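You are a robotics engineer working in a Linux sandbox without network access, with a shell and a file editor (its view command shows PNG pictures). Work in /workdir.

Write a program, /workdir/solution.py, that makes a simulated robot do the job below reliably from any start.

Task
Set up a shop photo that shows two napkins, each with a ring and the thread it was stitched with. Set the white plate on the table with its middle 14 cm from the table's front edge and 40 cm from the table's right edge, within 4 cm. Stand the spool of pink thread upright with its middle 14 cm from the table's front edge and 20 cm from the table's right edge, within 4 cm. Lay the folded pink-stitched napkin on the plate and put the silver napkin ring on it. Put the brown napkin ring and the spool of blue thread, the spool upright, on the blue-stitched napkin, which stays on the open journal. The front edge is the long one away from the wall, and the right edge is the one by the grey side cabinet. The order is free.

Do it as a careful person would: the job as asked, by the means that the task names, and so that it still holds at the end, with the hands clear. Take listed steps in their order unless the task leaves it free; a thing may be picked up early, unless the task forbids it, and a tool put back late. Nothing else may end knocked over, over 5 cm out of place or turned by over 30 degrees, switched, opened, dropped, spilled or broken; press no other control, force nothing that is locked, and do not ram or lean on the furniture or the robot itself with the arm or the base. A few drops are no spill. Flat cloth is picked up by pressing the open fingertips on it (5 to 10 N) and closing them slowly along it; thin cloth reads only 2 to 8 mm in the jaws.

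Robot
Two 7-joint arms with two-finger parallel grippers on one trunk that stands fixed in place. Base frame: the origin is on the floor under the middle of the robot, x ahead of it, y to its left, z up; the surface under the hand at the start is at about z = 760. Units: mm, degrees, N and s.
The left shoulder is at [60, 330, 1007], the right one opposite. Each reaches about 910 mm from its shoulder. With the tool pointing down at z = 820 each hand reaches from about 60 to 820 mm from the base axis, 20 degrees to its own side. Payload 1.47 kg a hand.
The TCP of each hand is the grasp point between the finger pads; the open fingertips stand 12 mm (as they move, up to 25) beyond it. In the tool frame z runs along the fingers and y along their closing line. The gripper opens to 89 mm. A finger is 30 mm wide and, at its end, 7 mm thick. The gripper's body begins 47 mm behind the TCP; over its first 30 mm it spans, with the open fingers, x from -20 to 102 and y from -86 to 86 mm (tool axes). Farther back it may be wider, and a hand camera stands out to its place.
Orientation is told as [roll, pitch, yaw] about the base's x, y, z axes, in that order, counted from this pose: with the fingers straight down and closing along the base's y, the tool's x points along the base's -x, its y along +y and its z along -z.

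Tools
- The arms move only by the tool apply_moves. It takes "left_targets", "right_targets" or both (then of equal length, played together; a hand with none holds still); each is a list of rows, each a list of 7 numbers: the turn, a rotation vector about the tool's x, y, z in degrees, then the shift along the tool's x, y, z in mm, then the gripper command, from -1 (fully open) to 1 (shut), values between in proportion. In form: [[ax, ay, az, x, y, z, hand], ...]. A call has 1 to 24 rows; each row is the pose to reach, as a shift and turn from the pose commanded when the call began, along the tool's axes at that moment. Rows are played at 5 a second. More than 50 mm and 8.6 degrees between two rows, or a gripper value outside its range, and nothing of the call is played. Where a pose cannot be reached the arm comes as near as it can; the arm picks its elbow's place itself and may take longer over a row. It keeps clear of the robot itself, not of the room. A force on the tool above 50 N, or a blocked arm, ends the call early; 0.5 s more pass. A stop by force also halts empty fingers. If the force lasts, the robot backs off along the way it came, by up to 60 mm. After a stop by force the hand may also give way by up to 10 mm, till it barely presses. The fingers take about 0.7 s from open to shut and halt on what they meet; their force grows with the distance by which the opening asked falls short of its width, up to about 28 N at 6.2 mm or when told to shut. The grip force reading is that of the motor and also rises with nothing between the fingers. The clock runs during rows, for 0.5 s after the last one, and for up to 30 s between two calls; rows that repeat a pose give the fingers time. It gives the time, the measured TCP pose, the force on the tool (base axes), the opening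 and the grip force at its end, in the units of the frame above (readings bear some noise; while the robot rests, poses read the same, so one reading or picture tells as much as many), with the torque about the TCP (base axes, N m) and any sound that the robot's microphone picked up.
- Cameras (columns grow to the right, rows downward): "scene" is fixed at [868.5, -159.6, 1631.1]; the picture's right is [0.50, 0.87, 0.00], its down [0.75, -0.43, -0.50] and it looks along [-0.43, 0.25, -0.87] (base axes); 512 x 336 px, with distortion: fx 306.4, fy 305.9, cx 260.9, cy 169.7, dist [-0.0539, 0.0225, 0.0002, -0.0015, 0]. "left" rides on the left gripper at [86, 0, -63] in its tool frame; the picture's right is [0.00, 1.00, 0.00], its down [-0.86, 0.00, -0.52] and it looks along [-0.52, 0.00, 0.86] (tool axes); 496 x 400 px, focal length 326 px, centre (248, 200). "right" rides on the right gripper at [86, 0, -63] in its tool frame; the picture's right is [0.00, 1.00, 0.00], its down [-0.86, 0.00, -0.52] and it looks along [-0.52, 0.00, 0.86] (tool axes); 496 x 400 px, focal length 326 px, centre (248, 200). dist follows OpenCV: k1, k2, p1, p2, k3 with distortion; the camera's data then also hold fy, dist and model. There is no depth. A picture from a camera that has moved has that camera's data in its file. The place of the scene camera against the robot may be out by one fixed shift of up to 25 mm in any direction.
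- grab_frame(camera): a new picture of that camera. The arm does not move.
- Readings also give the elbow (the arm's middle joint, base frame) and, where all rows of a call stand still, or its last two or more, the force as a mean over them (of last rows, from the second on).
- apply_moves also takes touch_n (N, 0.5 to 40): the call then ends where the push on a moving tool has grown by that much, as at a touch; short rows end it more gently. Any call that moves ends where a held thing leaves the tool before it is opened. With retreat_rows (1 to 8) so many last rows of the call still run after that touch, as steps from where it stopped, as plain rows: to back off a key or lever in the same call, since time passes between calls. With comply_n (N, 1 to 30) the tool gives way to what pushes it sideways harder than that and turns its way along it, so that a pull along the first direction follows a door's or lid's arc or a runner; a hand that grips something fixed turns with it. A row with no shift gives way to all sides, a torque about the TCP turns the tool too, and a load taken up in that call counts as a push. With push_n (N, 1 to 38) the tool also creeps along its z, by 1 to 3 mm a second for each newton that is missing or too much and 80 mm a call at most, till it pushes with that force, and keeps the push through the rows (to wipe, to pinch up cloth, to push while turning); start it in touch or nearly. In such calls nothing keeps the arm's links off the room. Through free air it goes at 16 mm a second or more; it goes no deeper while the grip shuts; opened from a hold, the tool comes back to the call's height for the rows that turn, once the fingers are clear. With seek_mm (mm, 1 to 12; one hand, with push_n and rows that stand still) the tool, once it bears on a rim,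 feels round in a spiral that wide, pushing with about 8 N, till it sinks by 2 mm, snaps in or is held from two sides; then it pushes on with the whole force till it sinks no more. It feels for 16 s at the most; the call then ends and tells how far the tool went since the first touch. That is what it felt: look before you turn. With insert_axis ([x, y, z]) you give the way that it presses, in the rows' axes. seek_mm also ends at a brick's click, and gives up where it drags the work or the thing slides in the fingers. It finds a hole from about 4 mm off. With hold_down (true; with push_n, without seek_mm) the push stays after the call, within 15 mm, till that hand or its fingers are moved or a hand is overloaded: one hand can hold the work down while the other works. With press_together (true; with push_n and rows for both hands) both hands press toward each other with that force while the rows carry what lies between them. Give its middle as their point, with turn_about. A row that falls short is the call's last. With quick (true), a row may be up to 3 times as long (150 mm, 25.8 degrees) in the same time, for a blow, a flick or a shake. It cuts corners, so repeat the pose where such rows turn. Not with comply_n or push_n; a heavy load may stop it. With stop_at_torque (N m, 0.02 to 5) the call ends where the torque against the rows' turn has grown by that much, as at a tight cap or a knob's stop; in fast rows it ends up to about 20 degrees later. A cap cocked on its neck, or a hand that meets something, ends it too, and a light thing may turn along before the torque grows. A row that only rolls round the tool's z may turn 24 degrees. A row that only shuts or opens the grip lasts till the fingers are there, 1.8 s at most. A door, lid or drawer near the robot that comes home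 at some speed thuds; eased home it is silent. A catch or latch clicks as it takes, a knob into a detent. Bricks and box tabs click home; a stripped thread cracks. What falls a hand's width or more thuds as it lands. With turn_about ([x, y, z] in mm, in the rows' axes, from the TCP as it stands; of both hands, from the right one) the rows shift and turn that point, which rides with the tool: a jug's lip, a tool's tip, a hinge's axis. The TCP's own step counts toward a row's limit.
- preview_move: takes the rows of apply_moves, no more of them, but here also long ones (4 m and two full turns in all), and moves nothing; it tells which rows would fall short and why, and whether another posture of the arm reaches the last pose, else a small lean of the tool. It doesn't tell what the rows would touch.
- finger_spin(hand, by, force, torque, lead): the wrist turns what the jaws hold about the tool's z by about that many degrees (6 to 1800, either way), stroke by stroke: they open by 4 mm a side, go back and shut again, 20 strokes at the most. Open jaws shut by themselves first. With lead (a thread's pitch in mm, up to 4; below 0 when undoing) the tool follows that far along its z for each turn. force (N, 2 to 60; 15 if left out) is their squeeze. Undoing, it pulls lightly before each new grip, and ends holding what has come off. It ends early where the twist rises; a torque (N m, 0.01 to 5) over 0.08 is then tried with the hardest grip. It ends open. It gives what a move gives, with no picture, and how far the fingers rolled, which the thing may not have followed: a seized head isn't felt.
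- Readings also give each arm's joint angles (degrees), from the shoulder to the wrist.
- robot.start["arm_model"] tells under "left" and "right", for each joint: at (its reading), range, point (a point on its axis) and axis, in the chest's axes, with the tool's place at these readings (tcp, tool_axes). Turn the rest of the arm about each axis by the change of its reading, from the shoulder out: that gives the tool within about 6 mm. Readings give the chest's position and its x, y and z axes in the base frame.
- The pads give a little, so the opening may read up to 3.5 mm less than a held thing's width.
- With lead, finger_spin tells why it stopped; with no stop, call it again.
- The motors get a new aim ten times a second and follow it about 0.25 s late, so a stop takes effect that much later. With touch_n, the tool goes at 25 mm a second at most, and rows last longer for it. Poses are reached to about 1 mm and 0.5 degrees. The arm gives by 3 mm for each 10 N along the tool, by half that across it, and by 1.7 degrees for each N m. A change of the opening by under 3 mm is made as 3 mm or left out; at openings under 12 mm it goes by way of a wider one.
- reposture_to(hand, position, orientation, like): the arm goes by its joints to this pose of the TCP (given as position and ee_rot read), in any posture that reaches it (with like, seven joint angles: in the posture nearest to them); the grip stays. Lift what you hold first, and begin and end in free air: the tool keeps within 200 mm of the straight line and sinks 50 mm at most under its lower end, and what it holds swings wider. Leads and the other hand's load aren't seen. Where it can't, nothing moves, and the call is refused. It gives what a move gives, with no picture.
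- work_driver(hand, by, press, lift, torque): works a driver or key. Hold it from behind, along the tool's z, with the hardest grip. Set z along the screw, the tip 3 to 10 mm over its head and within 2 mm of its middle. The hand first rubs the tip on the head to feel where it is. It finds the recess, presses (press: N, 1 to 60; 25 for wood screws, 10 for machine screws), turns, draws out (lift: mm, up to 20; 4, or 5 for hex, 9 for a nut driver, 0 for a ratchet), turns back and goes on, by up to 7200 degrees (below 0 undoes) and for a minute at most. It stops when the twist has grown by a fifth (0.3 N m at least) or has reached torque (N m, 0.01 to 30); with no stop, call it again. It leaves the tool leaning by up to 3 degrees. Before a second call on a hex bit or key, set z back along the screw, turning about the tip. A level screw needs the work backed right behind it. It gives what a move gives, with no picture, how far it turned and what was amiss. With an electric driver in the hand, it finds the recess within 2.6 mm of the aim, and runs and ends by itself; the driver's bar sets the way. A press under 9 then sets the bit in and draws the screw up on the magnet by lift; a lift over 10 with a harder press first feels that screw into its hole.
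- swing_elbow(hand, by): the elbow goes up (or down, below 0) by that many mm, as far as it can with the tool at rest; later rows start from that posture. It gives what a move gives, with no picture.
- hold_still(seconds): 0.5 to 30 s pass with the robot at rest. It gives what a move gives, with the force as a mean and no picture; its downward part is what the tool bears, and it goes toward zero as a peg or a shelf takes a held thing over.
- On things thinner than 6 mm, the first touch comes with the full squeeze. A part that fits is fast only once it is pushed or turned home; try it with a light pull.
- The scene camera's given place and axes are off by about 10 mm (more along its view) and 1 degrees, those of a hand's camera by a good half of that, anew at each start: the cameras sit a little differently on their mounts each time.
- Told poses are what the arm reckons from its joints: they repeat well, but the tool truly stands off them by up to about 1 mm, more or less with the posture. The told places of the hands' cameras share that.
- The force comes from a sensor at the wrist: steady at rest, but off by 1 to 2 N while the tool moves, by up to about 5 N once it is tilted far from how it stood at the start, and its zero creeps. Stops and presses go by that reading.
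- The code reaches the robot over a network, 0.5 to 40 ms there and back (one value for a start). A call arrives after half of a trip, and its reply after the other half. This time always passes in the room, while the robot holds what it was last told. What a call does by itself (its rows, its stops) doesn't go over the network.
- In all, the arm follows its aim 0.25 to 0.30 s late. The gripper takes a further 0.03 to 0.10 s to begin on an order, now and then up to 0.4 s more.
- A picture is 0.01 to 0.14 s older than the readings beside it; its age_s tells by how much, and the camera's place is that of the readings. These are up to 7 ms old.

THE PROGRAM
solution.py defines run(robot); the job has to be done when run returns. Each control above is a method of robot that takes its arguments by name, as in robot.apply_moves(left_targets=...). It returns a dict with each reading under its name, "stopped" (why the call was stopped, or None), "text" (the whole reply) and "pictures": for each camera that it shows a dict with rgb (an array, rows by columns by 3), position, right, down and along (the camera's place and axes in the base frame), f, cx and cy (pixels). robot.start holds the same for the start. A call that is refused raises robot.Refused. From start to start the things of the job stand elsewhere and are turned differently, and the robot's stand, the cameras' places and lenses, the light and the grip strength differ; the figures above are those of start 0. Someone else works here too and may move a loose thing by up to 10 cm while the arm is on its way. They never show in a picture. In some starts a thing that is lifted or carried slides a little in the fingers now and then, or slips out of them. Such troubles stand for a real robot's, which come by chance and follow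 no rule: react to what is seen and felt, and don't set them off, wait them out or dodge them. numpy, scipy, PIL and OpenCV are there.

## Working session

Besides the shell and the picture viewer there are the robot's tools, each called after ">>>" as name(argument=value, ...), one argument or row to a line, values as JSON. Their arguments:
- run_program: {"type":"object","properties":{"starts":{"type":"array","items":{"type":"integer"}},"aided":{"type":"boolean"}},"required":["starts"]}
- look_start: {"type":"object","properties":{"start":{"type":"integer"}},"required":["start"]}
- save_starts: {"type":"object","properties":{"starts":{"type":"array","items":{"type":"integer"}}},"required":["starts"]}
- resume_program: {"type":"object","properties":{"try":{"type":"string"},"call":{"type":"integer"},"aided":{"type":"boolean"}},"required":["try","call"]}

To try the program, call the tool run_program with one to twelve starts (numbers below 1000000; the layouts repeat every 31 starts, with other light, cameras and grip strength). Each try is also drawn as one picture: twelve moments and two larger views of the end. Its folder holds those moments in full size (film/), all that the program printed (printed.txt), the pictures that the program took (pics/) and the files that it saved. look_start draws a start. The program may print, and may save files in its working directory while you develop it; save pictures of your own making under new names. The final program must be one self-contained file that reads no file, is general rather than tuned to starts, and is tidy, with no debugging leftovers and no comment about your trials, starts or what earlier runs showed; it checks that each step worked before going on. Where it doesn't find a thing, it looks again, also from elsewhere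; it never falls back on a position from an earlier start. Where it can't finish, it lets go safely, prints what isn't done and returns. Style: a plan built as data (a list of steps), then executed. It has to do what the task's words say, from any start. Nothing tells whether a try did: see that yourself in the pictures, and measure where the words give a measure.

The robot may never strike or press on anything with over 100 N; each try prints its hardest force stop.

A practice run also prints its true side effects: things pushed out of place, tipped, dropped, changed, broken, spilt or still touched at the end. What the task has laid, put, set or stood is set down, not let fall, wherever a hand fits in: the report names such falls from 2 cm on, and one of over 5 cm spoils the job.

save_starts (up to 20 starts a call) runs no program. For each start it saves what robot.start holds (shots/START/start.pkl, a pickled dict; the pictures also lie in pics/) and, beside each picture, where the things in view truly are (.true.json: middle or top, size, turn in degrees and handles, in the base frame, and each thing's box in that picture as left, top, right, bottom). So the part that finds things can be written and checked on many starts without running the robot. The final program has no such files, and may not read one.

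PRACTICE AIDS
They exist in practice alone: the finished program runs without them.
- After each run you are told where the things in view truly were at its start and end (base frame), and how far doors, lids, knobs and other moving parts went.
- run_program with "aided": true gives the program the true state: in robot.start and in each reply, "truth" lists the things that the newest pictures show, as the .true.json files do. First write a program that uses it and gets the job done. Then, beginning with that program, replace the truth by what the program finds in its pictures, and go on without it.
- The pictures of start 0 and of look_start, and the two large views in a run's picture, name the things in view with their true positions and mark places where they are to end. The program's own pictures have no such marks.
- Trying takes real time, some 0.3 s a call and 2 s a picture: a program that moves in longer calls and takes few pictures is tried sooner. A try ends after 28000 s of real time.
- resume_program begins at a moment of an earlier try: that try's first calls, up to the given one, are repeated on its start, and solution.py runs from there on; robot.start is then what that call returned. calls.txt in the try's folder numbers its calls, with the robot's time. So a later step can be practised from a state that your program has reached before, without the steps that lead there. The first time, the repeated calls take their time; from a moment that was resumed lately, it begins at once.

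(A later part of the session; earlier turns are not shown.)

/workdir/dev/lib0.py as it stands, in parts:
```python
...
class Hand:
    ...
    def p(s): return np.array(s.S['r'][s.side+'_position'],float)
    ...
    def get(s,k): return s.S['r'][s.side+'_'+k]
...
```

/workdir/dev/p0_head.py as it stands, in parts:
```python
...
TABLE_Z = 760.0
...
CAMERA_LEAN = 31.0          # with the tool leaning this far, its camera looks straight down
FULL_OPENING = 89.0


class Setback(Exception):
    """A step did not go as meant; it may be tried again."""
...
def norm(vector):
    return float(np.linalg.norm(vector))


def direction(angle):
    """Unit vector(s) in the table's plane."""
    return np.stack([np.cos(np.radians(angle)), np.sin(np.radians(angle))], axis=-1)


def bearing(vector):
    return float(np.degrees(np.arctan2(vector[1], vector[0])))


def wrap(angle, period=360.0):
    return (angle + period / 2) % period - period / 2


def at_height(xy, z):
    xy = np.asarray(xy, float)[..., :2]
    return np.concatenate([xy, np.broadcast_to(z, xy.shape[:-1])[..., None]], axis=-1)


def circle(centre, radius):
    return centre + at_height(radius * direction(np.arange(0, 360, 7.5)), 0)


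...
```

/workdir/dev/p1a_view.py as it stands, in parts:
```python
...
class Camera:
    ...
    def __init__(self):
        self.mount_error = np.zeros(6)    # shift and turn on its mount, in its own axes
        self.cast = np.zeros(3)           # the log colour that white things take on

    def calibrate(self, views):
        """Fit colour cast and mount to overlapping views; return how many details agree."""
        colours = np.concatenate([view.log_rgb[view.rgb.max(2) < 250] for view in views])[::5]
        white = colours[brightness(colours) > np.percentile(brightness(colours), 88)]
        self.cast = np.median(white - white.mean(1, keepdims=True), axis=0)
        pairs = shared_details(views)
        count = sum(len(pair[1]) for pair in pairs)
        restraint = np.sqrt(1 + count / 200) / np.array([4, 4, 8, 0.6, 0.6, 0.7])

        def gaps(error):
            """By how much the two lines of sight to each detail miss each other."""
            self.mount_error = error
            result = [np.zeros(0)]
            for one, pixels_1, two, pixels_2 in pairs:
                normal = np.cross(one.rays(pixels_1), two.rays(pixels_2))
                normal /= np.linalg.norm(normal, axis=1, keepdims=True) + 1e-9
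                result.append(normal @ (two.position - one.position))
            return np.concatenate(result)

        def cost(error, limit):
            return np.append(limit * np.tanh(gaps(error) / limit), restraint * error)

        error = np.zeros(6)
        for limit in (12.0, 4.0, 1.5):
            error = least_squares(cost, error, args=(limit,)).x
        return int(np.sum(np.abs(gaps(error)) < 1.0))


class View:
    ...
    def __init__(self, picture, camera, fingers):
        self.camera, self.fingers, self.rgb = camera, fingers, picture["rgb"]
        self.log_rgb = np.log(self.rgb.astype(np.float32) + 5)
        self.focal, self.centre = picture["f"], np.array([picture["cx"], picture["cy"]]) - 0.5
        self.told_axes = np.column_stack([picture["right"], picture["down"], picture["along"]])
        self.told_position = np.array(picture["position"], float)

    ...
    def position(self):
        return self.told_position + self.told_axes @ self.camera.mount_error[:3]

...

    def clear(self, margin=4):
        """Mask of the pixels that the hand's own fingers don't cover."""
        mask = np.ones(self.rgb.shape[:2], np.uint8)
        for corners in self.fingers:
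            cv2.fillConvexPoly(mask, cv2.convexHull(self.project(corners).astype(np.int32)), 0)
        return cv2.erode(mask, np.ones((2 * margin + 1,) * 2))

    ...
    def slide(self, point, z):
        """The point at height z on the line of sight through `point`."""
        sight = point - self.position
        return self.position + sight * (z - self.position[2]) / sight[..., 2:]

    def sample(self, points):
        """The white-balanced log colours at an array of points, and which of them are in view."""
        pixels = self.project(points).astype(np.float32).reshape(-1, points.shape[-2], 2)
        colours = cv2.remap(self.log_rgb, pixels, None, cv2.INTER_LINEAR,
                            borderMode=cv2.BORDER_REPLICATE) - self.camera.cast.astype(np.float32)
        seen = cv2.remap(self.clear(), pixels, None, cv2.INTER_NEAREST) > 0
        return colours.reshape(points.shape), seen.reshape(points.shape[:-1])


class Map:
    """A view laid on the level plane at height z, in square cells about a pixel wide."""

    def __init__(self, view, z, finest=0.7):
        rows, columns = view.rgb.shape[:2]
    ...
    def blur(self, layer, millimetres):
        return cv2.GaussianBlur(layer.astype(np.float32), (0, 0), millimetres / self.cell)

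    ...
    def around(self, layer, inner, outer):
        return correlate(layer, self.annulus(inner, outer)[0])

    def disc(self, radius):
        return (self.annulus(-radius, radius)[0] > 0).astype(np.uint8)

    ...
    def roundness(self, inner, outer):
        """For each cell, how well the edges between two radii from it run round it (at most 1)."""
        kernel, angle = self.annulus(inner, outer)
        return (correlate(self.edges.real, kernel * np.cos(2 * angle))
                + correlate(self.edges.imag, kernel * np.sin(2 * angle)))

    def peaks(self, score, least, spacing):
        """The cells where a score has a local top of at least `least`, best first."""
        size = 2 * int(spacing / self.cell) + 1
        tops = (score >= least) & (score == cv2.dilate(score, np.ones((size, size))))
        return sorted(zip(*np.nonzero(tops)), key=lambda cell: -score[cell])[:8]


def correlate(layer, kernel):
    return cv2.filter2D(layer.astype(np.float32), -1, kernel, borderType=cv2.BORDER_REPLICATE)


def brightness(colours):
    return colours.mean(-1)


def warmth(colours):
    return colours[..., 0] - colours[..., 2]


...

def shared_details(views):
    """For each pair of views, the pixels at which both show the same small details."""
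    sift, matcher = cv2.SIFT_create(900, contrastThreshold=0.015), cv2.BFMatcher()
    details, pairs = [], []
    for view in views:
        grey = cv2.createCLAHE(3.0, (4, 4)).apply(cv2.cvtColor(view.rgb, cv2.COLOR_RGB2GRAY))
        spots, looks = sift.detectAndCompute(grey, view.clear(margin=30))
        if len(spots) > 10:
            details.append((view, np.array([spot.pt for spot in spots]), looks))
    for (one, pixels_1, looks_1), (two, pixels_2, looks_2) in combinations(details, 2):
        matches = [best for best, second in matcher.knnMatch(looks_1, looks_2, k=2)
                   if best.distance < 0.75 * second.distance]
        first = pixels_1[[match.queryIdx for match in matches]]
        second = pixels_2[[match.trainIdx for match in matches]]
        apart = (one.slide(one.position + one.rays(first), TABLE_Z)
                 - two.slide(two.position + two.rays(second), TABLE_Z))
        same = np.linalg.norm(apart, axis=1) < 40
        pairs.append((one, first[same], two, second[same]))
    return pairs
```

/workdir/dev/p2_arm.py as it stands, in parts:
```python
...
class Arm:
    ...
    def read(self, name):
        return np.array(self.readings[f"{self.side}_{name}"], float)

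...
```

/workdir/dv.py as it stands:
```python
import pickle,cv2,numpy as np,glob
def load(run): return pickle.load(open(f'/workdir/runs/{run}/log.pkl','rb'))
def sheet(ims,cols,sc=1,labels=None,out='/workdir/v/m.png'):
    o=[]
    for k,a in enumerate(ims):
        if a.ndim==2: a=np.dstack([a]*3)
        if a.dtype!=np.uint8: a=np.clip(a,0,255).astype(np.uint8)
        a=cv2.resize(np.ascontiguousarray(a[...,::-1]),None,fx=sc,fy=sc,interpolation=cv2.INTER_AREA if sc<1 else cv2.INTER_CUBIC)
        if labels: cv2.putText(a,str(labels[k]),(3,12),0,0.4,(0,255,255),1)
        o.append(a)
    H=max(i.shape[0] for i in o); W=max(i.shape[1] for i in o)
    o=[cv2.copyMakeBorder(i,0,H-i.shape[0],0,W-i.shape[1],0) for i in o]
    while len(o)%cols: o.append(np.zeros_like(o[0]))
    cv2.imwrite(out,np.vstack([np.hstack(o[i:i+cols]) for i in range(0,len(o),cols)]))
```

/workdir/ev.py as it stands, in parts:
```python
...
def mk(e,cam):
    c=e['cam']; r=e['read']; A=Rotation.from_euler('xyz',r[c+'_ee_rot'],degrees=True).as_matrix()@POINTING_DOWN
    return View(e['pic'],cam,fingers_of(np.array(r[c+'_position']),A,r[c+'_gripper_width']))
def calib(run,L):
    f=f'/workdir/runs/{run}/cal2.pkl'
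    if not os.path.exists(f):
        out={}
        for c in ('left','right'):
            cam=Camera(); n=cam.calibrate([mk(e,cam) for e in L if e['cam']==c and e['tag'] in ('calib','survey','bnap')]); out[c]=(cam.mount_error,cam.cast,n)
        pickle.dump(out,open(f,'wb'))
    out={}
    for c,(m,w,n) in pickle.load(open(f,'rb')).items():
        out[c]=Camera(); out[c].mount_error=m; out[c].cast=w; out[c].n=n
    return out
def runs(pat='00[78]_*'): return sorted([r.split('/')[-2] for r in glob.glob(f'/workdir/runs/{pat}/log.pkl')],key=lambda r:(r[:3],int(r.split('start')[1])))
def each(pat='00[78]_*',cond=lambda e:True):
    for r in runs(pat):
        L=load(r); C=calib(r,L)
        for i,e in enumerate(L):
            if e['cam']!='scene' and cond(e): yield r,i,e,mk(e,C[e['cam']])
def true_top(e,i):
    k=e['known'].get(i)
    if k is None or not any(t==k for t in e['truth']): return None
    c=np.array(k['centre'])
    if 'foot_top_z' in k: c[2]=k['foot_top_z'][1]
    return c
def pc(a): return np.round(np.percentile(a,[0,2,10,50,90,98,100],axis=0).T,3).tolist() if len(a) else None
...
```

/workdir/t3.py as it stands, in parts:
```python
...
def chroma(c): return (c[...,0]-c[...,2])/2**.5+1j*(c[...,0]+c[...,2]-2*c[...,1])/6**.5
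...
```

```bash
cd /workdir && python - <<'E'
s=open('dev/p1a_view.py').read()
a=s.index("def warmth"); b=s.index("def shared_details")
s=s[:a]+'''def chroma(colours):
    """Log colours as complex numbers: the size is how coloured they are, the angle their hue."""
    red, green, blue = np.moveaxis(colours, -1, 0)
    return (red - blue) / np.sqrt(2) + 1j * (red + blue - 2 * green) / np.sqrt(6)


def tint(colours, hue, leeway=16):
    """How strongly colours are of this hue; zero for any other hue."""
    value = chroma(colours)
    return np.abs(value) * (np.abs(wrap(np.angle(value, deg=True) - hue)) < leeway)


'''+s[b:]
s=s.replace('''        return colours.reshape(points.shape), seen.reshape(points.shape[:-1])
''','''        return colours.reshape(points.shape), seen.reshape(points.shape[:-1])

    def colour(self, points):
        """The typical colour of those of the points that are in view."""
        colours, seen = self.sample(points)
        return np.median(colours[seen], axis=0) if seen.any() else np.zeros(3)
''')
s=s.replace('''        self.focal, self.centre =''','''        self.white = np.percentile(brightness(self.log_rgb), 99.5)
        self.focal, self.centre =''')
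open('dev/p1a_view.py','w').write(s)
s=open('dev/p0_head.py').read()
s=s.replace("FULL_OPENING = 89.0\n","FULL_OPENING = 89.0\nBROWN, PINK, BLUE = 10.0, 48.0, 175.0    # hues, as `chroma` counts them\n")
open('dev/p0_head.py','w').write(s)
E
cat > dev/p1b_find.py <<'E'
# ---------------------------------------------------------------- finding things

@dataclass(frozen=True)
class Sighting:
    foot: np.ndarray        # the middle of the thing's underside
    heading: float = 0.0    # of a napkin: from its middle to its stitched corner

    @property
    def xy(self):
        return self.foot[:2]


@lru_cache(maxsize=4)
def round_tops(view, height, bands, least):
    """(Middle, score) of the level round tops with edges in these bands of radii, best first.

    The size at which a top shows tells how high above the table its thing stands.
    """
    chart = Map(view, TABLE_Z + height)
    levels = chart.z + np.array([0, 8, 16, 25])
    scales = (view.position[2] - chart.z) / (view.position[2] - levels)
    scores = np.array([np.mean([chart.roundness(scale * inner, scale * outer)
                                for inner, outer in bands], axis=0) for scale in scales])
    score, level = scores.max(0), levels[scores.argmax(0)]
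    return [(view.slide(chart.points[cell], level[cell]), score[cell])
            for cell in chart.peaks(score, least, spacing=20)]


@dataclass(frozen=True)
class Ring:
    name: str
    hue: float | None    # None for bare metal
    width, height = 46.0, 28.0

    def find(self, view):
        for top, score in round_tops(view, self.height, ((19, 23),), 0.45):
            inside, rim, outside = (view.colour(circle(top, radius)) for radius in (9, 20.8, 32))
            on_white = min(brightness(inside) + 0.4, brightness(outside)) > view.white - 0.4
            coloured = abs(chroma(rim)) < 0.08 if self.hue is None else tint(rim, self.hue, 25) > 0.1
            if coloured and (score > 0.62 or on_white):    # metal on white shows only faintly
                return Sighting(top - [0, 0, self.height])
        return None


@dataclass(frozen=True)
class Spool:
    name: str
    hue: float
    width, height = 28.0, 43.0

    def find(self, view):
        """A white disc with a hole, and the thread's colour on its side or down that hole."""
        for top, _ in round_tops(view, self.height, ((13, 15), (2.2, 4.2)), 0.66):
            facing = bearing(view.position - top) + np.linspace(-25, 25, 9)
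            side = view.colour(top + at_height(12 * direction(facing), -30))
            hole, face = view.colour(circle(top - [0, 0, 3], 1.2)), view.colour(circle(top, 9))
            if abs(chroma(face)) < 0.08 and max(tint(side, self.hue), tint(hole, self.hue)) > 0.12:
                return Sighting(top - [0, 0, self.height])
        return None


@dataclass(frozen=True)
class Plate:
    name: str
    width, height, surface = 193.0, 17.0, 6.0

    def find(self, view):
        """A white disc, of whose rim a part is enough."""
        chart, radius = Map(view, TABLE_Z + self.height, finest=1.5), self.width / 2
        score = chart.roundness(radius - 2.5, radius + 2.5)
        share_seen = chart.around(chart.seen, radius - 2.5, radius + 2.5)
        for cell in chart.peaks(score - 0.45 * share_seen, 0.07, spacing=40):
            inside, outside = (brightness(view.colour(circle(chart.points[cell], radius + step)))
                               for step in (-8, 8))
            if inside > max(outside + 0.5, view.white - 0.7):
                return Sighting(at_height(chart.points[cell], TABLE_Z))
        return None


@dataclass(frozen=True)
class Napkin:
    name: str
    hue: float
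    level: float    # about how high above the table it lies
    width, height, surface = 121.0, 6.0, 3.0

    def find(self, view):
        """The light square that lies round stitches of the right colour."""
        chart = Map(view, TABLE_Z + self.level + self.surface, finest=1.2)
        cloth = chart.seen & (brightness(chart.blur(chart.colours, 2)) > view.white - 0.55)
        cloth = cv2.erode(cloth.astype(np.uint8), chart.disc(6))
        ground = chart.blur(chart.colours * cloth[..., None], 12)
        ground /= chart.blur(cloth, 12)[..., None] + 1e-6
        stitches = cloth * (tint(chart.blur(chart.colours, 1) - ground, self.hue) > 0.03)
        crowding = chart.around(stitches, -45, 45) * np.pi * 45 ** 2
        if crowding.max() < 50:
            return None
        densest = chart.points.reshape(-1, 3)[crowding.argmax()]
        corner = chart.points[(stitches > 0) & chart.within(densest, 60)].mean(0)
        score, angle, middle = chart.best_square(self.width, chart.within(corner, 65))
        global DBG; DBG = (crowding.max(), score, chart.seen[chart.within(middle, 80)].sum() * chart.cell ** 2 / np.pi / 6400)
        heading = bearing(corner - middle)
        return Sighting(middle - [0, 0, self.surface], heading + wrap(angle - heading, 90))


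E
python - <<'E'
s=open('/workdir/dev/p1a_view.py').read()
s=s.replace('''    def peaks(''','''    def within(self, point, radius):
        return np.linalg.norm(self.points - point, axis=2) < radius

    def best_square(self, side, allowed):
        """(Score, heading of a diagonal, middle) of the square most like a light patch's outline."""
        light = self.blur(brightness(self.colours) + 2 * chroma(self.colours).imag, 2)
        slope = np.array(np.gradient(light, self.cell))
        slope *= cv2.erode(self.seen.astype(np.uint8), self.disc(4)) / (np.hypot(*slope) + 0.004)
        inflow = -np.gradient(slope[0], axis=0) - np.gradient(slope[1], axis=1)
        inflow = self.blur(inflow, 2) * self.cell / (4 * side)
        ticks = self.cell * np.arange(-int(0.72 * side / self.cell), int(0.72 * side / self.cell) + 1)
        offsets, fits = np.stack(np.meshgrid(ticks, ticks), axis=-1), []
        for angle in range(0, 90, 5):
            extent = np.abs(offsets @ direction([angle - 45, angle + 45]).T).max(-1)
            score = correlate(inflow, np.clip((side / 2 - extent) / self.cell + 0.5, 0, 1))[allowed]
            fits.append((score.max(), angle, self.points[allowed][score.argmax()]))
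        return max(fits, key=lambda fit: fit[0])

    def peaks(''')
open('/workdir/dev/p1a_view.py','w').write(s)
E
cat > fe.py <<'E'
"""evaluate all finders on logged pictures: python fe.py pattern [ids]"""
from ev import *
import ev
from multiprocessing import Pool
from collections import defaultdict
cv2.setNumThreads(1)
TH=dict(brown=Ring('b',BROWN),silver=Ring('s',None),pink=Spool('p',PINK),blue=Spool('b',BLUE),plate=Plate('p'),pnap=Napkin('p',PINK,3),bnap=Napkin('b',BLUE,23))
ids=sys.argv[2].split(',') if len(sys.argv)>2 else list(TH)
def job(r):
    out=[]
    for r,i,e,v in each(r,cond=lambda e:e['tag'].split()[0] not in ('down','shut','set','push')):
        for k in ids:
            ev.DBG=None; t=time.time(); s=TH[k].find(v); q=e['known'].get(k); c=np.array(q['centre']) if q else np.zeros(3)
            top=c.copy(); top[2]=q['foot_top_z'][1] if q and 'foot_top_z' in q else c[2]
            vis=v.sample(circle(top,TH[k].width/2))[1].mean()
            out.append((k,r,i,e['tag'],vis,norm((top-v.position)[:2])/(v.position[2]-top[2]),None if s is None else norm(s.xy-c[:2]),s,ev.DBG,time.time()-t))
    return out
with Pool(2) as p: R=sum(p.map(job,runs(sys.argv[1])),[])
for k in ids:
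    X=[x for x in R if x[0]==k and not (x[3].split()[0] in('lift','over') and x[3].split()[1]==k)]
    full=[x for x in X if x[4]>.95 and x[5]<.9]
    print('==',k,'full',len(full),'missed',sum(x[6] is None for x in full),'err',pc([x[6] for x in full if x[6] is not None]),'all err',pc([x[6] for x in X if x[6] is not None]),'t %.2f'%np.mean([x[9] for x in X]))
    for x in [x for x in full if x[6] is None][:8]: print('   miss',x[1:4],round(x[5],2))
    for x in sorted([x for x in X if x[6] is not None and x[6]>7],key=lambda x:-x[6])[:12]: print('   off',x[1:4],'vis %.2f obl %.2f err %.0f'%x[4:7],x[7].foot.round(),np.array(x[8]) if x[8] else '')
    if any(x[8] for x in full): print('   dbg',pc([x[8] for x in full if x[8]]), pc([x[7].heading%360 for x in full if x[7]]))
E
time python fe.py '00[78]_*'
```

```text
== brown full 113 missed 0 err [0.113, 0.217, 0.471, 1.28, 2.661, 3.243, 5.886] all err [0.113, 0.243, 0.5, 1.387, 2.786, 3.363, 5.886] t 0.12
== silver full 99 missed 0 err [0.126, 0.135, 0.644, 1.959, 7.862, 12.681, 21.512] all err [0.126, 0.165, 0.69, 2.026, 12.475, 574.794, 591.837] t 0.00
   off ('007_start1', 18, 'over brown') vis 0.00 obl 3.81 err 592 [869.  73. 785.] 
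   off ('008_start8', 18, 'over brown') vis 0.00 obl 4.16 err 582 [817. 123. 776.] 
   off ('007_start3', 26, 'over brown') vis 0.00 obl 4.08 err 578 [813.  77. 785.] 
   off ('008_start13', 28, 'after blue') vis 0.00 obl 2.19 err 569 [762.  65. 760.] 
   off ('008_start11', 18, 'over brown') vis 0.00 obl 4.04 err 548 [816.  76. 776.] 
   off ('008_start6', 18, 'over brown') vis 0.00 obl 3.61 err 540 [865.  75. 776.] 
   off ('008_start5', 18, 'over brown') vis 0.00 obl 3.00 err 471 [868. 124. 776.] 
   off ('008_start10', 18, 'over brown') vis 0.00 obl 3.31 err 443 [817. 124. 776.] 
   off ('007_start2', 18, 'over brown') vis 0.00 obl 2.08 err 351 [869. 122. 785.] 
   off ('008_start9', 58, 'final') vis 1.00 obl 0.54 err 22 [325. 227. 785.] 
   off ('008_start10', 54, 'final') vis 1.00 obl 0.21 err 15 [402. 188. 785.] 
   off ('007_start2', 59, 'final') vis 1.00 obl 0.19 err 13 [449. 178. 785.] 
== pink full 153 missed 0 err [0.081, 0.236, 0.402, 1.26, 2.492, 3.37, 3.842] all err [0.081, 0.236, 0.435, 1.342, 2.502, 3.639, 8.261] t 0.16
   off ('008_start6', 11, 'calib') vis 0.62 obl 1.08 err 8 [ 602. -168.  768.] 
== blue full 97 missed 0 err [0.089, 0.126, 0.508, 1.275, 2.555, 4.512, 6.139] all err [0.089, 0.129, 0.524, 1.325, 2.753, 5.764, 8.852] t 0.00
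   off ('007_start1', 2, 'calib') vis 0.85 obl 0.89 err 9 [ 867. -201.  768.] 
   off ('008_start6', 11, 'calib') vis 0.60 obl 1.23 err 9 [ 662. -178.  768.] 
== plate full 66 missed 0 err [0.332, 0.357, 0.506, 1.227, 2.219, 3.622, 3.989] all err [0.142, 0.332, 0.509, 1.317, 2.941, 11.282, 14.646] t 0.02
   off ('008_start8', 54, 'after pink') vis 0.25 obl 0.74 err 15 [406. 193. 760.] 
   off ('008_start10', 53, 'after pink') vis 0.25 obl 0.74 err 14 [406. 189. 760.] 
   off ('008_start4', 54, 'after pink') vis 0.27 obl 0.70 err 12 [355. 243. 760.] 
   off ('007_start1', 58, 'after pink') vis 0.29 obl 0.75 err 12 [456. 122. 760.] 
   off ('007_start1', 6, 'calib') vis 0.17 obl 0.92 err 11 [464.  56. 760.] 
== pnap full 77 missed 0 err [0.35, 0.563, 0.989, 2.481, 4.339, 33.565, 72.229] all err [0.022, 0.412, 1.085, 3.288, 268.415, 590.264, 629.51] t 0.06
   off ('007_start1', 17, 'lift brown') vis 0.00 obl 3.19 err 630 [ 654. -184.  763.] [237.58   0.32   0.93]
   off ('007_start1', 14, 'hover brown') vis 0.00 obl 3.41 err 625 [ 640. -184.  763.] [99.35  0.37  0.94]
   off ('008_start13', 25, 'lift blue') vis 0.00 obl 4.24 err 596 [699. -19. 763.] [70.56  0.25  0.53]
   off ('008_start10', 14, 'hover brown') vis 0.00 obl 3.20 err 580 [602. -82. 763.] [152.63   0.26   0.69]
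   off ('007_start3', 18, 'slipped brown') vis 0.00 obl 3.21 err 579 [ 605. -129.  763.] [158.39   0.26   0.93]
   off ('008_start10', 17, 'lift brown') vis 0.00 obl 3.20 err 579 [602. -81. 763.] [152.63   0.24   0.7 ]
   off ('008_start11', 4, 'calib') vis 0.00 obl 2.22 err 460 [359. -49. 763.] [116.61   0.85   0.35]
   off ('008_start10', 30, 'hover plate') vis 0.00 obl 3.87 err 384 [391.  76. 763.] [105.11   0.23   0.52]
   off ('008_start4', 30, 'plate') vis 0.00 obl 1.20 err 357 [393. 156. 763.] [138.23   0.28   1.  ]
   off ('008_start9', 55, 'over pink') vis 0.00 obl 1.80 err 336 [310. -97. 763.] [115.19   0.28   0.66]
   off ('007_start1', 37, 'drag') vis 0.00 obl 3.80 err 303 [408. 109. 763.] [109.41   0.43   0.43]
   off ('008_start10', 32, 'plate') vis 0.04 obl 1.07 err 273 [414. 188. 763.] [56.16  0.28  0.95]
   dbg [[181.428, 202.969, 288.291, 382.297, 449.26, 500.217, 568.214], [0.293, 0.321, 0.384, 0.679, 0.934, 0.939, 0.941], [0.922, 0.931, 0.968, 1.0, 1.0, 1.001, 1.001]] [45.0, 139.2, 180.0, 180.0, 185.0, 185.0, 275.0]
== bnap full 52 missed 0 err [0.496, 0.784, 1.307, 2.73, 3.856, 4.92, 5.828] all err [0.496, 0.823, 1.432, 3.73, 502.949, 573.095, 610.335] t 0.05
   off ('008_start6', 38, 'near silver') vis 0.00 obl 2.34 err 610 [256.  80. 783.] [564.44   0.29   0.61]
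   off ('007_start1', 43, 'near silver') vis 0.00 obl 2.43 err 609 [ 302. -188.  783.] [460.77   0.36   1.  ]
   off ('007_start3', 46, 'near silver') vis 0.00 obl 2.40 err 577 [ 262. -111.  783.] [551.48   0.22   0.95]
   off ('008_start6', 17, 'lift brown') vis 0.00 obl 3.41 err 569 [ 346. -190.  783.] [368.4    0.3    0.95]
   off ('008_start8', 39, 'near silver') vis 0.00 obl 2.29 err 569 [273. -49. 783.] [685.39   0.3    1.  ]
   off ('007_start1', 47, 'lift silver') vis 0.00 obl 4.04 err 566 [ 349. -187.  783.] [188.63   0.32   0.85]
   off ('007_start1', 44, 'hover silver') vis 0.00 obl 4.41 err 565 [ 350. -187.  783.] [395.97   0.35   0.9 ]
   off ('008_start9', 40, 'near silver') vis 0.00 obl 2.14 err 556 [ 287. -242.  783.] [377.25   0.35   0.85]
   off ('008_start5', 42, 'lift silver') vis 0.00 obl 3.47 err 540 [ 385. -155.  783.] [164.11   0.13   0.33]
   off ('007_start2', 14, 'hover brown') vis 0.00 obl 2.60 err 537 [ 456. -253.  783.] [83.51  0.32  0.56]
   off ('007_start2', 17, 'lift brown') vis 0.00 obl 2.44 err 535 [ 459. -254.  783.] [129.59   0.33   0.66]
   off ('008_start11', 38, 'near silver') vis 0.00 obl 2.15 err 524 [ 312. -102.  783.] [367.9    0.3    0.98]
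   dbg [[215.985, 223.214, 239.168, 256.303, 276.461, 280.781, 289.421], [0.672, 0.71, 0.732, 0.811, 0.852, 0.858, 0.859], [0.982, 0.984, 0.998, 1.0, 1.0, 1.0, 1.0]] [345.0, 345.0, 345.0, 345.0, 345.0, 345.0, 345.0]
real	2m15.922s
user	3m57.809s
sys	0m5.810s
```

```bash
cd /workdir && cat > show.py <<'E'
import sys
from dv import *
a=[x.split(':') for x in sys.argv[3:]]
sheet([load(r)[int(i)]['pic']['rgb'] for r,i in a],int(sys.argv[1]),float(sys.argv[2]),[':'.join(x) for x in a])
E
python show.py 4 0.8 007_start1:18 008_start13:28 008_start9:58 008_start10:54 007_start1:14 008_start13:25 008_start11:4 008_start10:30 008_start4:30 008_start9:55 008_start6:38 008_start8:54
cat > t3.py <<'E'
from ev import *
for r in runs():
    L=load(r); C=calib(r,L); o=[]
    for c in C:
        V=[mk(e,C[c]) for e in L if e['cam']==c]
        o.append(f"{c} w99.5 {np.percentile([v.white for v in V],[0,10,50,100])} first6 {np.median([v.white for v in V[:6]]):.2f}")
    print(r,*o)
E
python t3.py
```

```text
007_start0 left w99.5 [4.8  4.98 5.18 5.56] first6 5.17 right w99.5 [4.72 4.88 5.29 5.54] first6 5.37
007_start1 left w99.5 [4.6  4.74 5.27 5.56] first6 5.41 right w99.5 [4.65 4.87 5.24 5.54] first6 5.37
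007_start2 left w99.5 [4.7  4.85 5.14 5.56] first6 5.17 right w99.5 [4.76 4.82 5.24 5.49] first6 5.36
007_start3 left w99.5 [4.37 4.48 5.1  5.56] first6 5.14 right w99.5 [4.73 4.87 5.28 5.55] first6 5.41
008_start4 left w99.5 [4.29 4.74 4.94 5.07] first6 4.95 right w99.5 [4.84 4.89 5.26 5.51] first6 5.36
008_start5 left w99.5 [5.02 5.09 5.21 5.56] first6 5.41 right w99.5 [4.48 4.71 5.17 5.47] first6 5.28
008_start6 left w99.5 [4.52 4.85 5.07 5.56] first6 5.27 right w99.5 [4.67 4.76 5.13 5.51] first6 5.29
008_start7 left w99.5 [4.54 4.72 5.11 5.24] first6 5.17 right w99.5 [5.37 5.4  5.45 5.53] first6 5.45
008_start8 left w99.5 [4.72 4.8  5.34 5.56] first6 5.34 right w99.5 [4.66 4.96 5.28 5.53] first6 5.39
008_start9 left w99.5 [4.9  4.95 5.06 5.22] first6 5.06 right w99.5 [4.62 4.9  5.2  5.45] first6 5.31
008_start10 left w99.5 [4.47 4.6  5.13 5.33] first6 5.20 right w99.5 [4.83 4.95 5.28 5.56] first6 5.41
008_start11 left w99.5 [4.64 4.94 5.17 5.4 ] first6 5.18 right w99.5 [4.9  5.03 5.27 5.44] first6 5.35
008_start12 left w99.5 [4.86 4.95 5.07 5.23] first6 5.07 right w99.5 [4.83 4.91 5.37 5.56] first6 5.51
008_start13 left w99.5 [4.85 4.98 5.18 5.56] first6 5.23 right w99.5 [4.83 4.99 5.2  5.51] first6 5.35
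```

View /workdir/v/m.png

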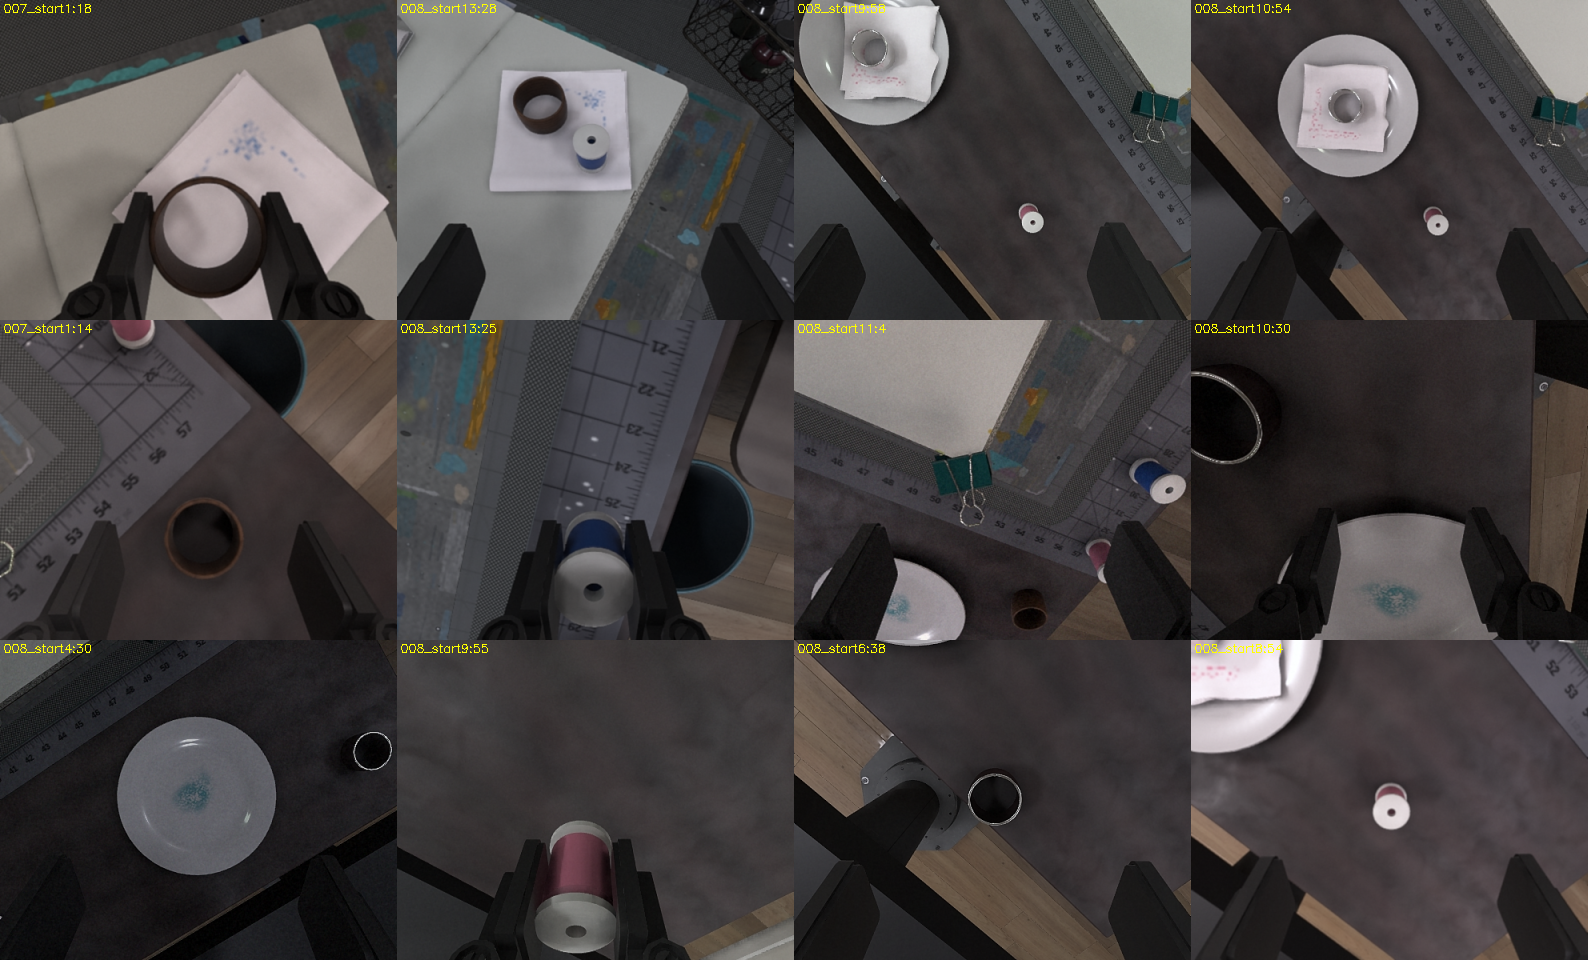

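```bash
cd /workdir && python - <<'E'
s=open('dev/p1a_view.py').read()
s=s.replace('''# the log colour that white things take on
''','''# the log colour that white things take on
        self.white = 0.0                  # how bright they usually are
''')
s=s.replace('''        pairs = shared_details(views)
''','''        self.white = np.median([view.white for view in views])
        pairs = shared_details(views)
''')
s=s.replace('''        self.white = np.percentile(brightness(self.log_rgb), 99.5)
''','''        self.brightest = np.percentile(brightness(self.log_rgb), 99.5)
''')
s=s.replace('''    def clear(self''','''    @property
    def white(self):
        return max(self.brightest, self.camera.white - 0.25)

    def clear(self''')
open('dev/p1a_view.py','w').write(s)
s=open('dev/p1b_find.py').read()
a=s.index("            inside, rim, outside = (view"); b=s.index("                return Sighting(top - [0, 0, self.height])")
s=s[:a]+'''            inside, rim, outside = (view.colour(circle(top, radius)) for radius in (9, 20.8, 32))
            if self.hue is not None:
                right = score > 0.6 and tint(rim, self.hue, leeway=25) > 0.1
            elif score > 0.68:
                right = abs(chroma(rim)) < 0.08 and brightness(rim - outside) > -0.8
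            else:    # on white cloth the metal mirrors the white and shows only faintly
                right = (brightness(outside) > view.white - 0.5
                         and min(brightness(rim - outside), brightness(inside - outside)) > -0.8
                         and np.abs(chroma(view.sample(circle(top, 15))[0])).max() < 0.2)
            if right:
'''+s[b:]
a=s.index("        chart = Map(view, TABLE_Z + self.level"); b=s.index("        heading = bearing(corner - middle)")
s=s[:a]+'''        chart = Map(view, TABLE_Z + self.level + self.surface, finest=1.2)
        fine, coarse = chart.blur(chart.colours, 1), chart.blur(chart.colours, 4)
        cloth = chart.seen & (brightness(coarse) > view.white - 0.55) & (abs(chroma(coarse)) < 0.12)
        inner = cv2.erode(cloth.astype(np.uint8), chart.disc(6))
        ground = chart.blur(fine * inner[..., None], 12) / (chart.blur(inner, 12)[..., None] + 1e-6)
        stitches = inner * np.minimum(tint(fine - ground, self.hue), tint(fine, self.hue, 35)) > 0.03
        area = chart.around(stitches, -45, 45) * np.pi * 45 ** 2
        if area.max() < 50:
            return None
        densest = chart.points.reshape(-1, 3)[area.argmax()]
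        corner = chart.points[stitches & chart.within(densest, 60)].mean(0)
        allowed = chart.within(corner, 65) & (chart.around(cloth, -55, 55) > 0.5)
        if not allowed.any():
            return None
        score, angle, middle = chart.best_square(self.width, allowed)
        global DBG; DBG = (area.max(), score, cloth[chart.within(middle, 55)].mean())
'''+s[b:]
s+='''class Table:
    """The table's front and right edges, found where the wooden floor shows beside them."""

    def __init__(self, views):
        points, inward = [], []
        for view in views:
            chart = Map(view, TABLE_Z, finest=1.5)
            floor = chart.blur(tint(chart.blur(chart.colours, 1.5), 0, leeway=25) > 0.2, 2)
            slope = np.stack(np.gradient(floor)[::-1], axis=-1)
            border = (abs(floor - 0.5) < 0.2) & (chart.around(chart.seen, -8, 8) > 0.99)
            points.extend(chart.points[border, :2])
            inward.extend(-slope[border])
        points, inward = np.reshape(points, (-1, 2)), np.reshape(inward, (-1, 2))
        inward /= np.linalg.norm(inward, axis=1, keepdims=True) + 1e-9

        def edge(normal, among):
            """(Votes, offset) of the longest straight border with this inward normal."""
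            offsets = points[among & (inward @ normal > 0.95)] @ normal
            votes = np.convolve(np.histogram(offsets, np.arange(-1000.5, 1001))[0], np.ones(5), "same")
            return votes.max(), votes.argmax() - 1000.0

        fits = []
        for angle in np.arange(-15, 15.1, 0.25):
            axes = direction([angle, angle + 90])
            front_votes, front = edge(axes[0], True)
            right_votes, right = edge(axes[1], points @ axes[0] > front + 10)
            fits.append(([front_votes, right_votes], axes, np.array([front, right])))
        votes, self.axes, self.offsets = max(fits, key=lambda fit: sum(fit[0]))
        self.votes = votes
        if min(votes) < 60:
            raise Setback("the table's edges were not found")

    def point(self, from_front, from_right):
        return (self.offsets + [from_front, from_right]) @ self.axes

    def margin(self, xy):
        """How far inside the nearer of the two edges a place is."""
        return min(self.axes @ xy - self.offsets)


'''
open('dev/p1b_find.py','w').write(s)
s=open('ev.py').read()
s=s.replace("out[c].cast=w; out[c].n=n","out[c].cast=w; out[c].n=n; out[c].white=np.median([mk(e,out[c]).white for e in L if e['cam']==c][:6])")
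open('ev.py','w').write(s)
E
time python fe.py '00[78]_*' brown,silver,plate,pnap,bnap
cat > t3.py <<'E'
from ev import *
for r in runs():
    L=load(r); o=np.array(L[0]['known']['pnap']['centre'][:2])-[140,660]; out=[]
    for tags in (('survey',),('survey','calib')):
        V=[v for _,i,e,v in each(r,lambda e:e['tag'] in tags)]
        t=time.time(); T=Table(V); out+=[T.votes,round(bearing(T.axes[0]),2),T.point(140,200)-o-[140,200],round(time.time()-t,2)]
    print(r,o,*out)
E
python t3.py
```

```text
== brown full 113 missed 0 err [0.113, 0.217, 0.471, 1.28, 2.661, 3.243, 5.886] all err [0.113, 0.247, 0.505, 1.393, 2.785, 3.358, 5.886] t 0.12
== silver full 99 missed 1 err [0.126, 0.135, 0.68, 1.963, 7.911, 12.72, 21.512] all err [0.126, 0.158, 0.7, 2.026, 12.211, 569.162, 591.837] t 0.00
   miss ('008_start6', 45, 'after silver') 0.31
   off ('007_start1', 18, 'over brown') vis 0.00 obl 3.81 err 592 [869.  73. 785.] 
   off ('008_start8', 18, 'over brown') vis 0.00 obl 4.16 err 582 [817. 123. 776.] 
   off ('007_start3', 26, 'over brown') vis 0.00 obl 4.08 err 578 [813.  77. 785.] 
   off ('008_start11', 18, 'over brown') vis 0.00 obl 4.04 err 548 [816.  76. 776.] 
   off ('008_start6', 18, 'over brown') vis 0.00 obl 3.61 err 540 [865.  75. 776.] 
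   off ('008_start5', 18, 'over brown') vis 0.00 obl 3.00 err 471 [868. 124. 776.] 
   off ('008_start10', 18, 'over brown') vis 0.00 obl 3.31 err 443 [817. 124. 776.] 
   off ('007_start2', 18, 'over brown') vis 0.00 obl 2.08 err 351 [869. 122. 785.] 
   off ('008_start9', 58, 'final') vis 1.00 obl 0.54 err 22 [325. 227. 785.] 
   off ('008_start10', 54, 'final') vis 1.00 obl 0.21 err 15 [402. 188. 785.] 
   off ('007_start2', 59, 'final') vis 1.00 obl 0.19 err 13 [449. 178. 785.] 
   off ('008_start6', 54, 'final') vis 1.00 obl 0.23 err 12 [449. 137. 785.] 
== plate full 66 missed 0 err [0.332, 0.357, 0.506, 1.227, 2.219, 3.622, 3.989] all err [0.142, 0.332, 0.509, 1.317, 2.941, 11.282, 14.646] t 0.02
   off ('008_start8', 54, 'after pink') vis 0.25 obl 0.74 err 15 [406. 193. 760.] 
   off ('008_start10', 53, 'after pink') vis 0.25 obl 0.74 err 14 [406. 189. 760.] 
   off ('008_start4', 54, 'after pink') vis 0.27 obl 0.70 err 12 [355. 243. 760.] 
   off ('007_start1', 58, 'after pink') vis 0.29 obl 0.75 err 12 [456. 122. 760.] 
   off ('007_start1', 6, 'calib') vis 0.17 obl 0.92 err 11 [464.  56. 760.] 
== pnap full 77 missed 0 err [0.35, 0.563, 0.989, 2.481, 4.339, 33.565, 72.229] all err [0.022, 0.367, 0.994, 2.88, 30.847, 74.056, 87.938] t 0.07
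   off ('008_start10', 53, 'after pink') vis 0.25 obl 0.74 err 88 [357. 122. 763.] [139.67   0.2    0.53]
   off ('007_start2', 58, 'after pink') vis 0.33 obl 0.69 err 86 [403. 111. 763.] [155.51   0.22   0.52]
   off ('007_start0', 58, 'after pink') vis 0.35 obl 0.62 err 74 [302. 113. 763.] [172.79   0.25   0.64]
   off ('007_start0', 59, 'final') vis 1.00 obl 0.15 err 72 [261. 180. 763.] [390.21   0.39   0.62]
   off ('008_start10', 43, 'over silver') vis 0.81 obl 0.72 err 50 [412. 247. 763.] [141.11   0.29   0.9 ]
   off ('007_start3', 61, 'after pink') vis 0.23 obl 0.79 err 39 [383. 114. 763.] [72.    0.13  0.65]
   off ('008_start10', 37, 'pnap') vis 1.00 obl 0.07 err 35 [368. 177. 763.] [398.85   0.32   1.  ]
   off ('008_start13', 53, 'after pink') vis 0.23 obl 0.72 err 35 [330. 164. 763.] [87.83  0.12  0.65]
   off ('008_start8', 44, 'over silver') vis 0.79 obl 0.71 err 34 [422. 219. 763.] [151.19   0.32   0.99]
   off ('008_start5', 53, 'after pink') vis 0.25 obl 0.76 err 32 [426. 173. 763.] [83.51  0.16  0.68]
   off ('007_start1', 42, 'pnap') vis 1.00 obl 0.08 err 32 [421. 149. 763.] [364.3    0.29   1.  ]
   off ('008_start4', 54, 'after pink') vis 0.29 obl 0.67 err 30 [327. 225. 763.] [126.71   0.19   0.63]
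   dbg [[150.17, 188.073, 254.471, 383.181, 453.059, 504.109, 565.334], [0.293, 0.321, 0.384, 0.679, 0.934, 0.939, 0.941], [0.623, 0.762, 0.85, 1.0, 1.0, 1.0, 1.0]] [45.0, 139.2, 180.0, 180.0, 185.0, 185.0, 275.0]
== bnap full 52 missed 0 err [0.496, 0.784, 1.307, 2.73, 3.856, 4.92, 5.828] all err [0.496, 0.76, 1.352, 2.927, 41.257, 393.012, 428.151] t 0.05
   off ('008_start11', 54, 'final') vis 0.00 obl 1.15 err 428 [395. 121. 783.] [89.27  0.26  0.89]
   off ('008_start5', 3, 'calib') vis 0.12 obl 0.95 err 409 [459.  54. 783.] [103.67   0.21   0.74]
   off ('008_start5', 1, 'survey') vis 0.00 obl 1.18 err 391 [475.  89. 783.] [51.36  0.33  0.94]
   off ('008_start5', 2, 'calib') vis 0.00 obl 0.81 err 389 [478. 106. 783.] [99.35  0.23  0.79]
   off ('008_start7', 10, 'calib') vis 0.17 obl 0.89 err 58 [731.  97. 783.] [60.48  0.18  0.5 ]
   off ('007_start1', 26, 'over blue') vis 0.73 obl 0.20 err 51 [914.  26. 783.] [239.02   0.47   0.88]
   off ('008_start8', 21, 'near blue') vis 0.42 obl 1.17 err 48 [856.  74. 783.] [113.75   0.44   0.84]
   off ('007_start2', 26, 'over blue') vis 0.69 obl 0.21 err 43 [903.  71. 783.] [264.94   0.48   0.85]
   off ('007_start0', 10, 'calib') vis 0.42 obl 0.70 err 42 [732.  68. 783.] [152.63   0.31   0.66]
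   off ('007_start2', 18, 'over brown') vis 0.79 obl 0.18 err 42 [904.  75. 783.] [264.94   0.53   0.89]
   off ('008_start5', 26, 'over blue') vis 0.71 obl 0.22 err 41 [902.  74. 783.] [289.42   0.54   0.85]
   off ('007_start1', 18, 'over brown') vis 0.75 obl 0.23 err 40 [903.  27. 783.] [272.14   0.53   0.89]
   dbg [[207.346, 216.36, 243.344, 258.463, 276.461, 280.781, 289.421], [0.672, 0.71, 0.732, 0.811, 0.852, 0.858, 0.859], [0.677, 0.682, 0.709, 0.771, 1.0, 1.0, 1.0]] [345.0, 345.0, 345.0, 345.0, 345.0, 345.0, 345.0]
007_start0 [ 205. -200.] [np.float64(304.0), np.float64(61.0)] 0.0 [   3. -125.] 0.07 [np.float64(304.0), np.float64(616.0)] 0.25 [  3.38 143.52] 0.22
real	1m28.340s
user	2m34.607s
sys	0m4.870s
Traceback (most recent call last):
  File "/workdir/t3.py", line 6, in <module>
    t=time.time(); T=Table(V); out+=[T.votes,round(bearing(T.axes[0]),2),T.point(140,200)-o-[140,200],round(time.time()-t,2)]
                     ~~~~~^^^
  File "<string>", line 426, in __init__
ev.Setback: the table's edges were not found
```

```bash
cd /workdir && cat > t3.py <<'E'
from ev import *
ims=[];lab=[]
def get(r,i):
    L=load(r); return L[i],mk(L[i],calib(r,L)[L[i]['cam']])
for r,i in (('007_start0',59),('008_start10',37),('007_start1',42),('008_start4',38),('008_start6',37),('008_start6',45)):
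    e,v=get(r,i); c=np.array(e['known']['pnap']['centre'])
    t=np.arange(-110,110,.9); P=at_height(np.stack(np.meshgrid(c[0]+t,c[1]+t),-1),c[2])
    col,seen=v.sample(P); b=cv2.GaussianBlur(col,(0,0),2); m=np.median(b[60:180,60:180].reshape(-1,3),axis=0)
    ims+=[np.exp(col)-5,128+500*brightness(b-m),128+5000*chroma(b-m).imag,128+5000*chroma(b-m).real]; lab+=[f'{r} {i}','bright','mag','warm']
sheet(ims,8,.9,lab)
for r in runs():
    e,v=get(r,1); o=np.array(load(r)[0]['known']['pnap']['centre'][:2])-[140,660]
    z=chroma(v.colour(at_height(o+np.array([[u,-15] for u in range(0,200,5)]),760))); z2=chroma(v.colour(at_height(o+np.array([[u,15] for u in range(0,200,5)]),760))); print(r,round(abs(z),2),round(np.angle(z,deg=True)),round(abs(z2),2),round(np.angle(z2,deg=True)))
E
python t3.py
```

```text
007_start0 0.18 4 0.05 59
007_start1 0.16 6 0.05 64
007_start2 0.17 5 0.07 41
007_start3 0.16 5 0.07 54
008_start4 0.14 7 0.07 61
008_start5 0.2 -3 0.07 45
008_start6 0.19 0 0.05 52
008_start7 0.17 8 0.07 53
008_start8 0.17 0 0.08 50
008_start9 0.2 -2 0.09 44
008_start10 0.14 7 0.07 50
008_start11 0.17 0 0.08 49
008_start12 0.17 6 0.05 62
008_start13 0.19 1 0.06 63
```

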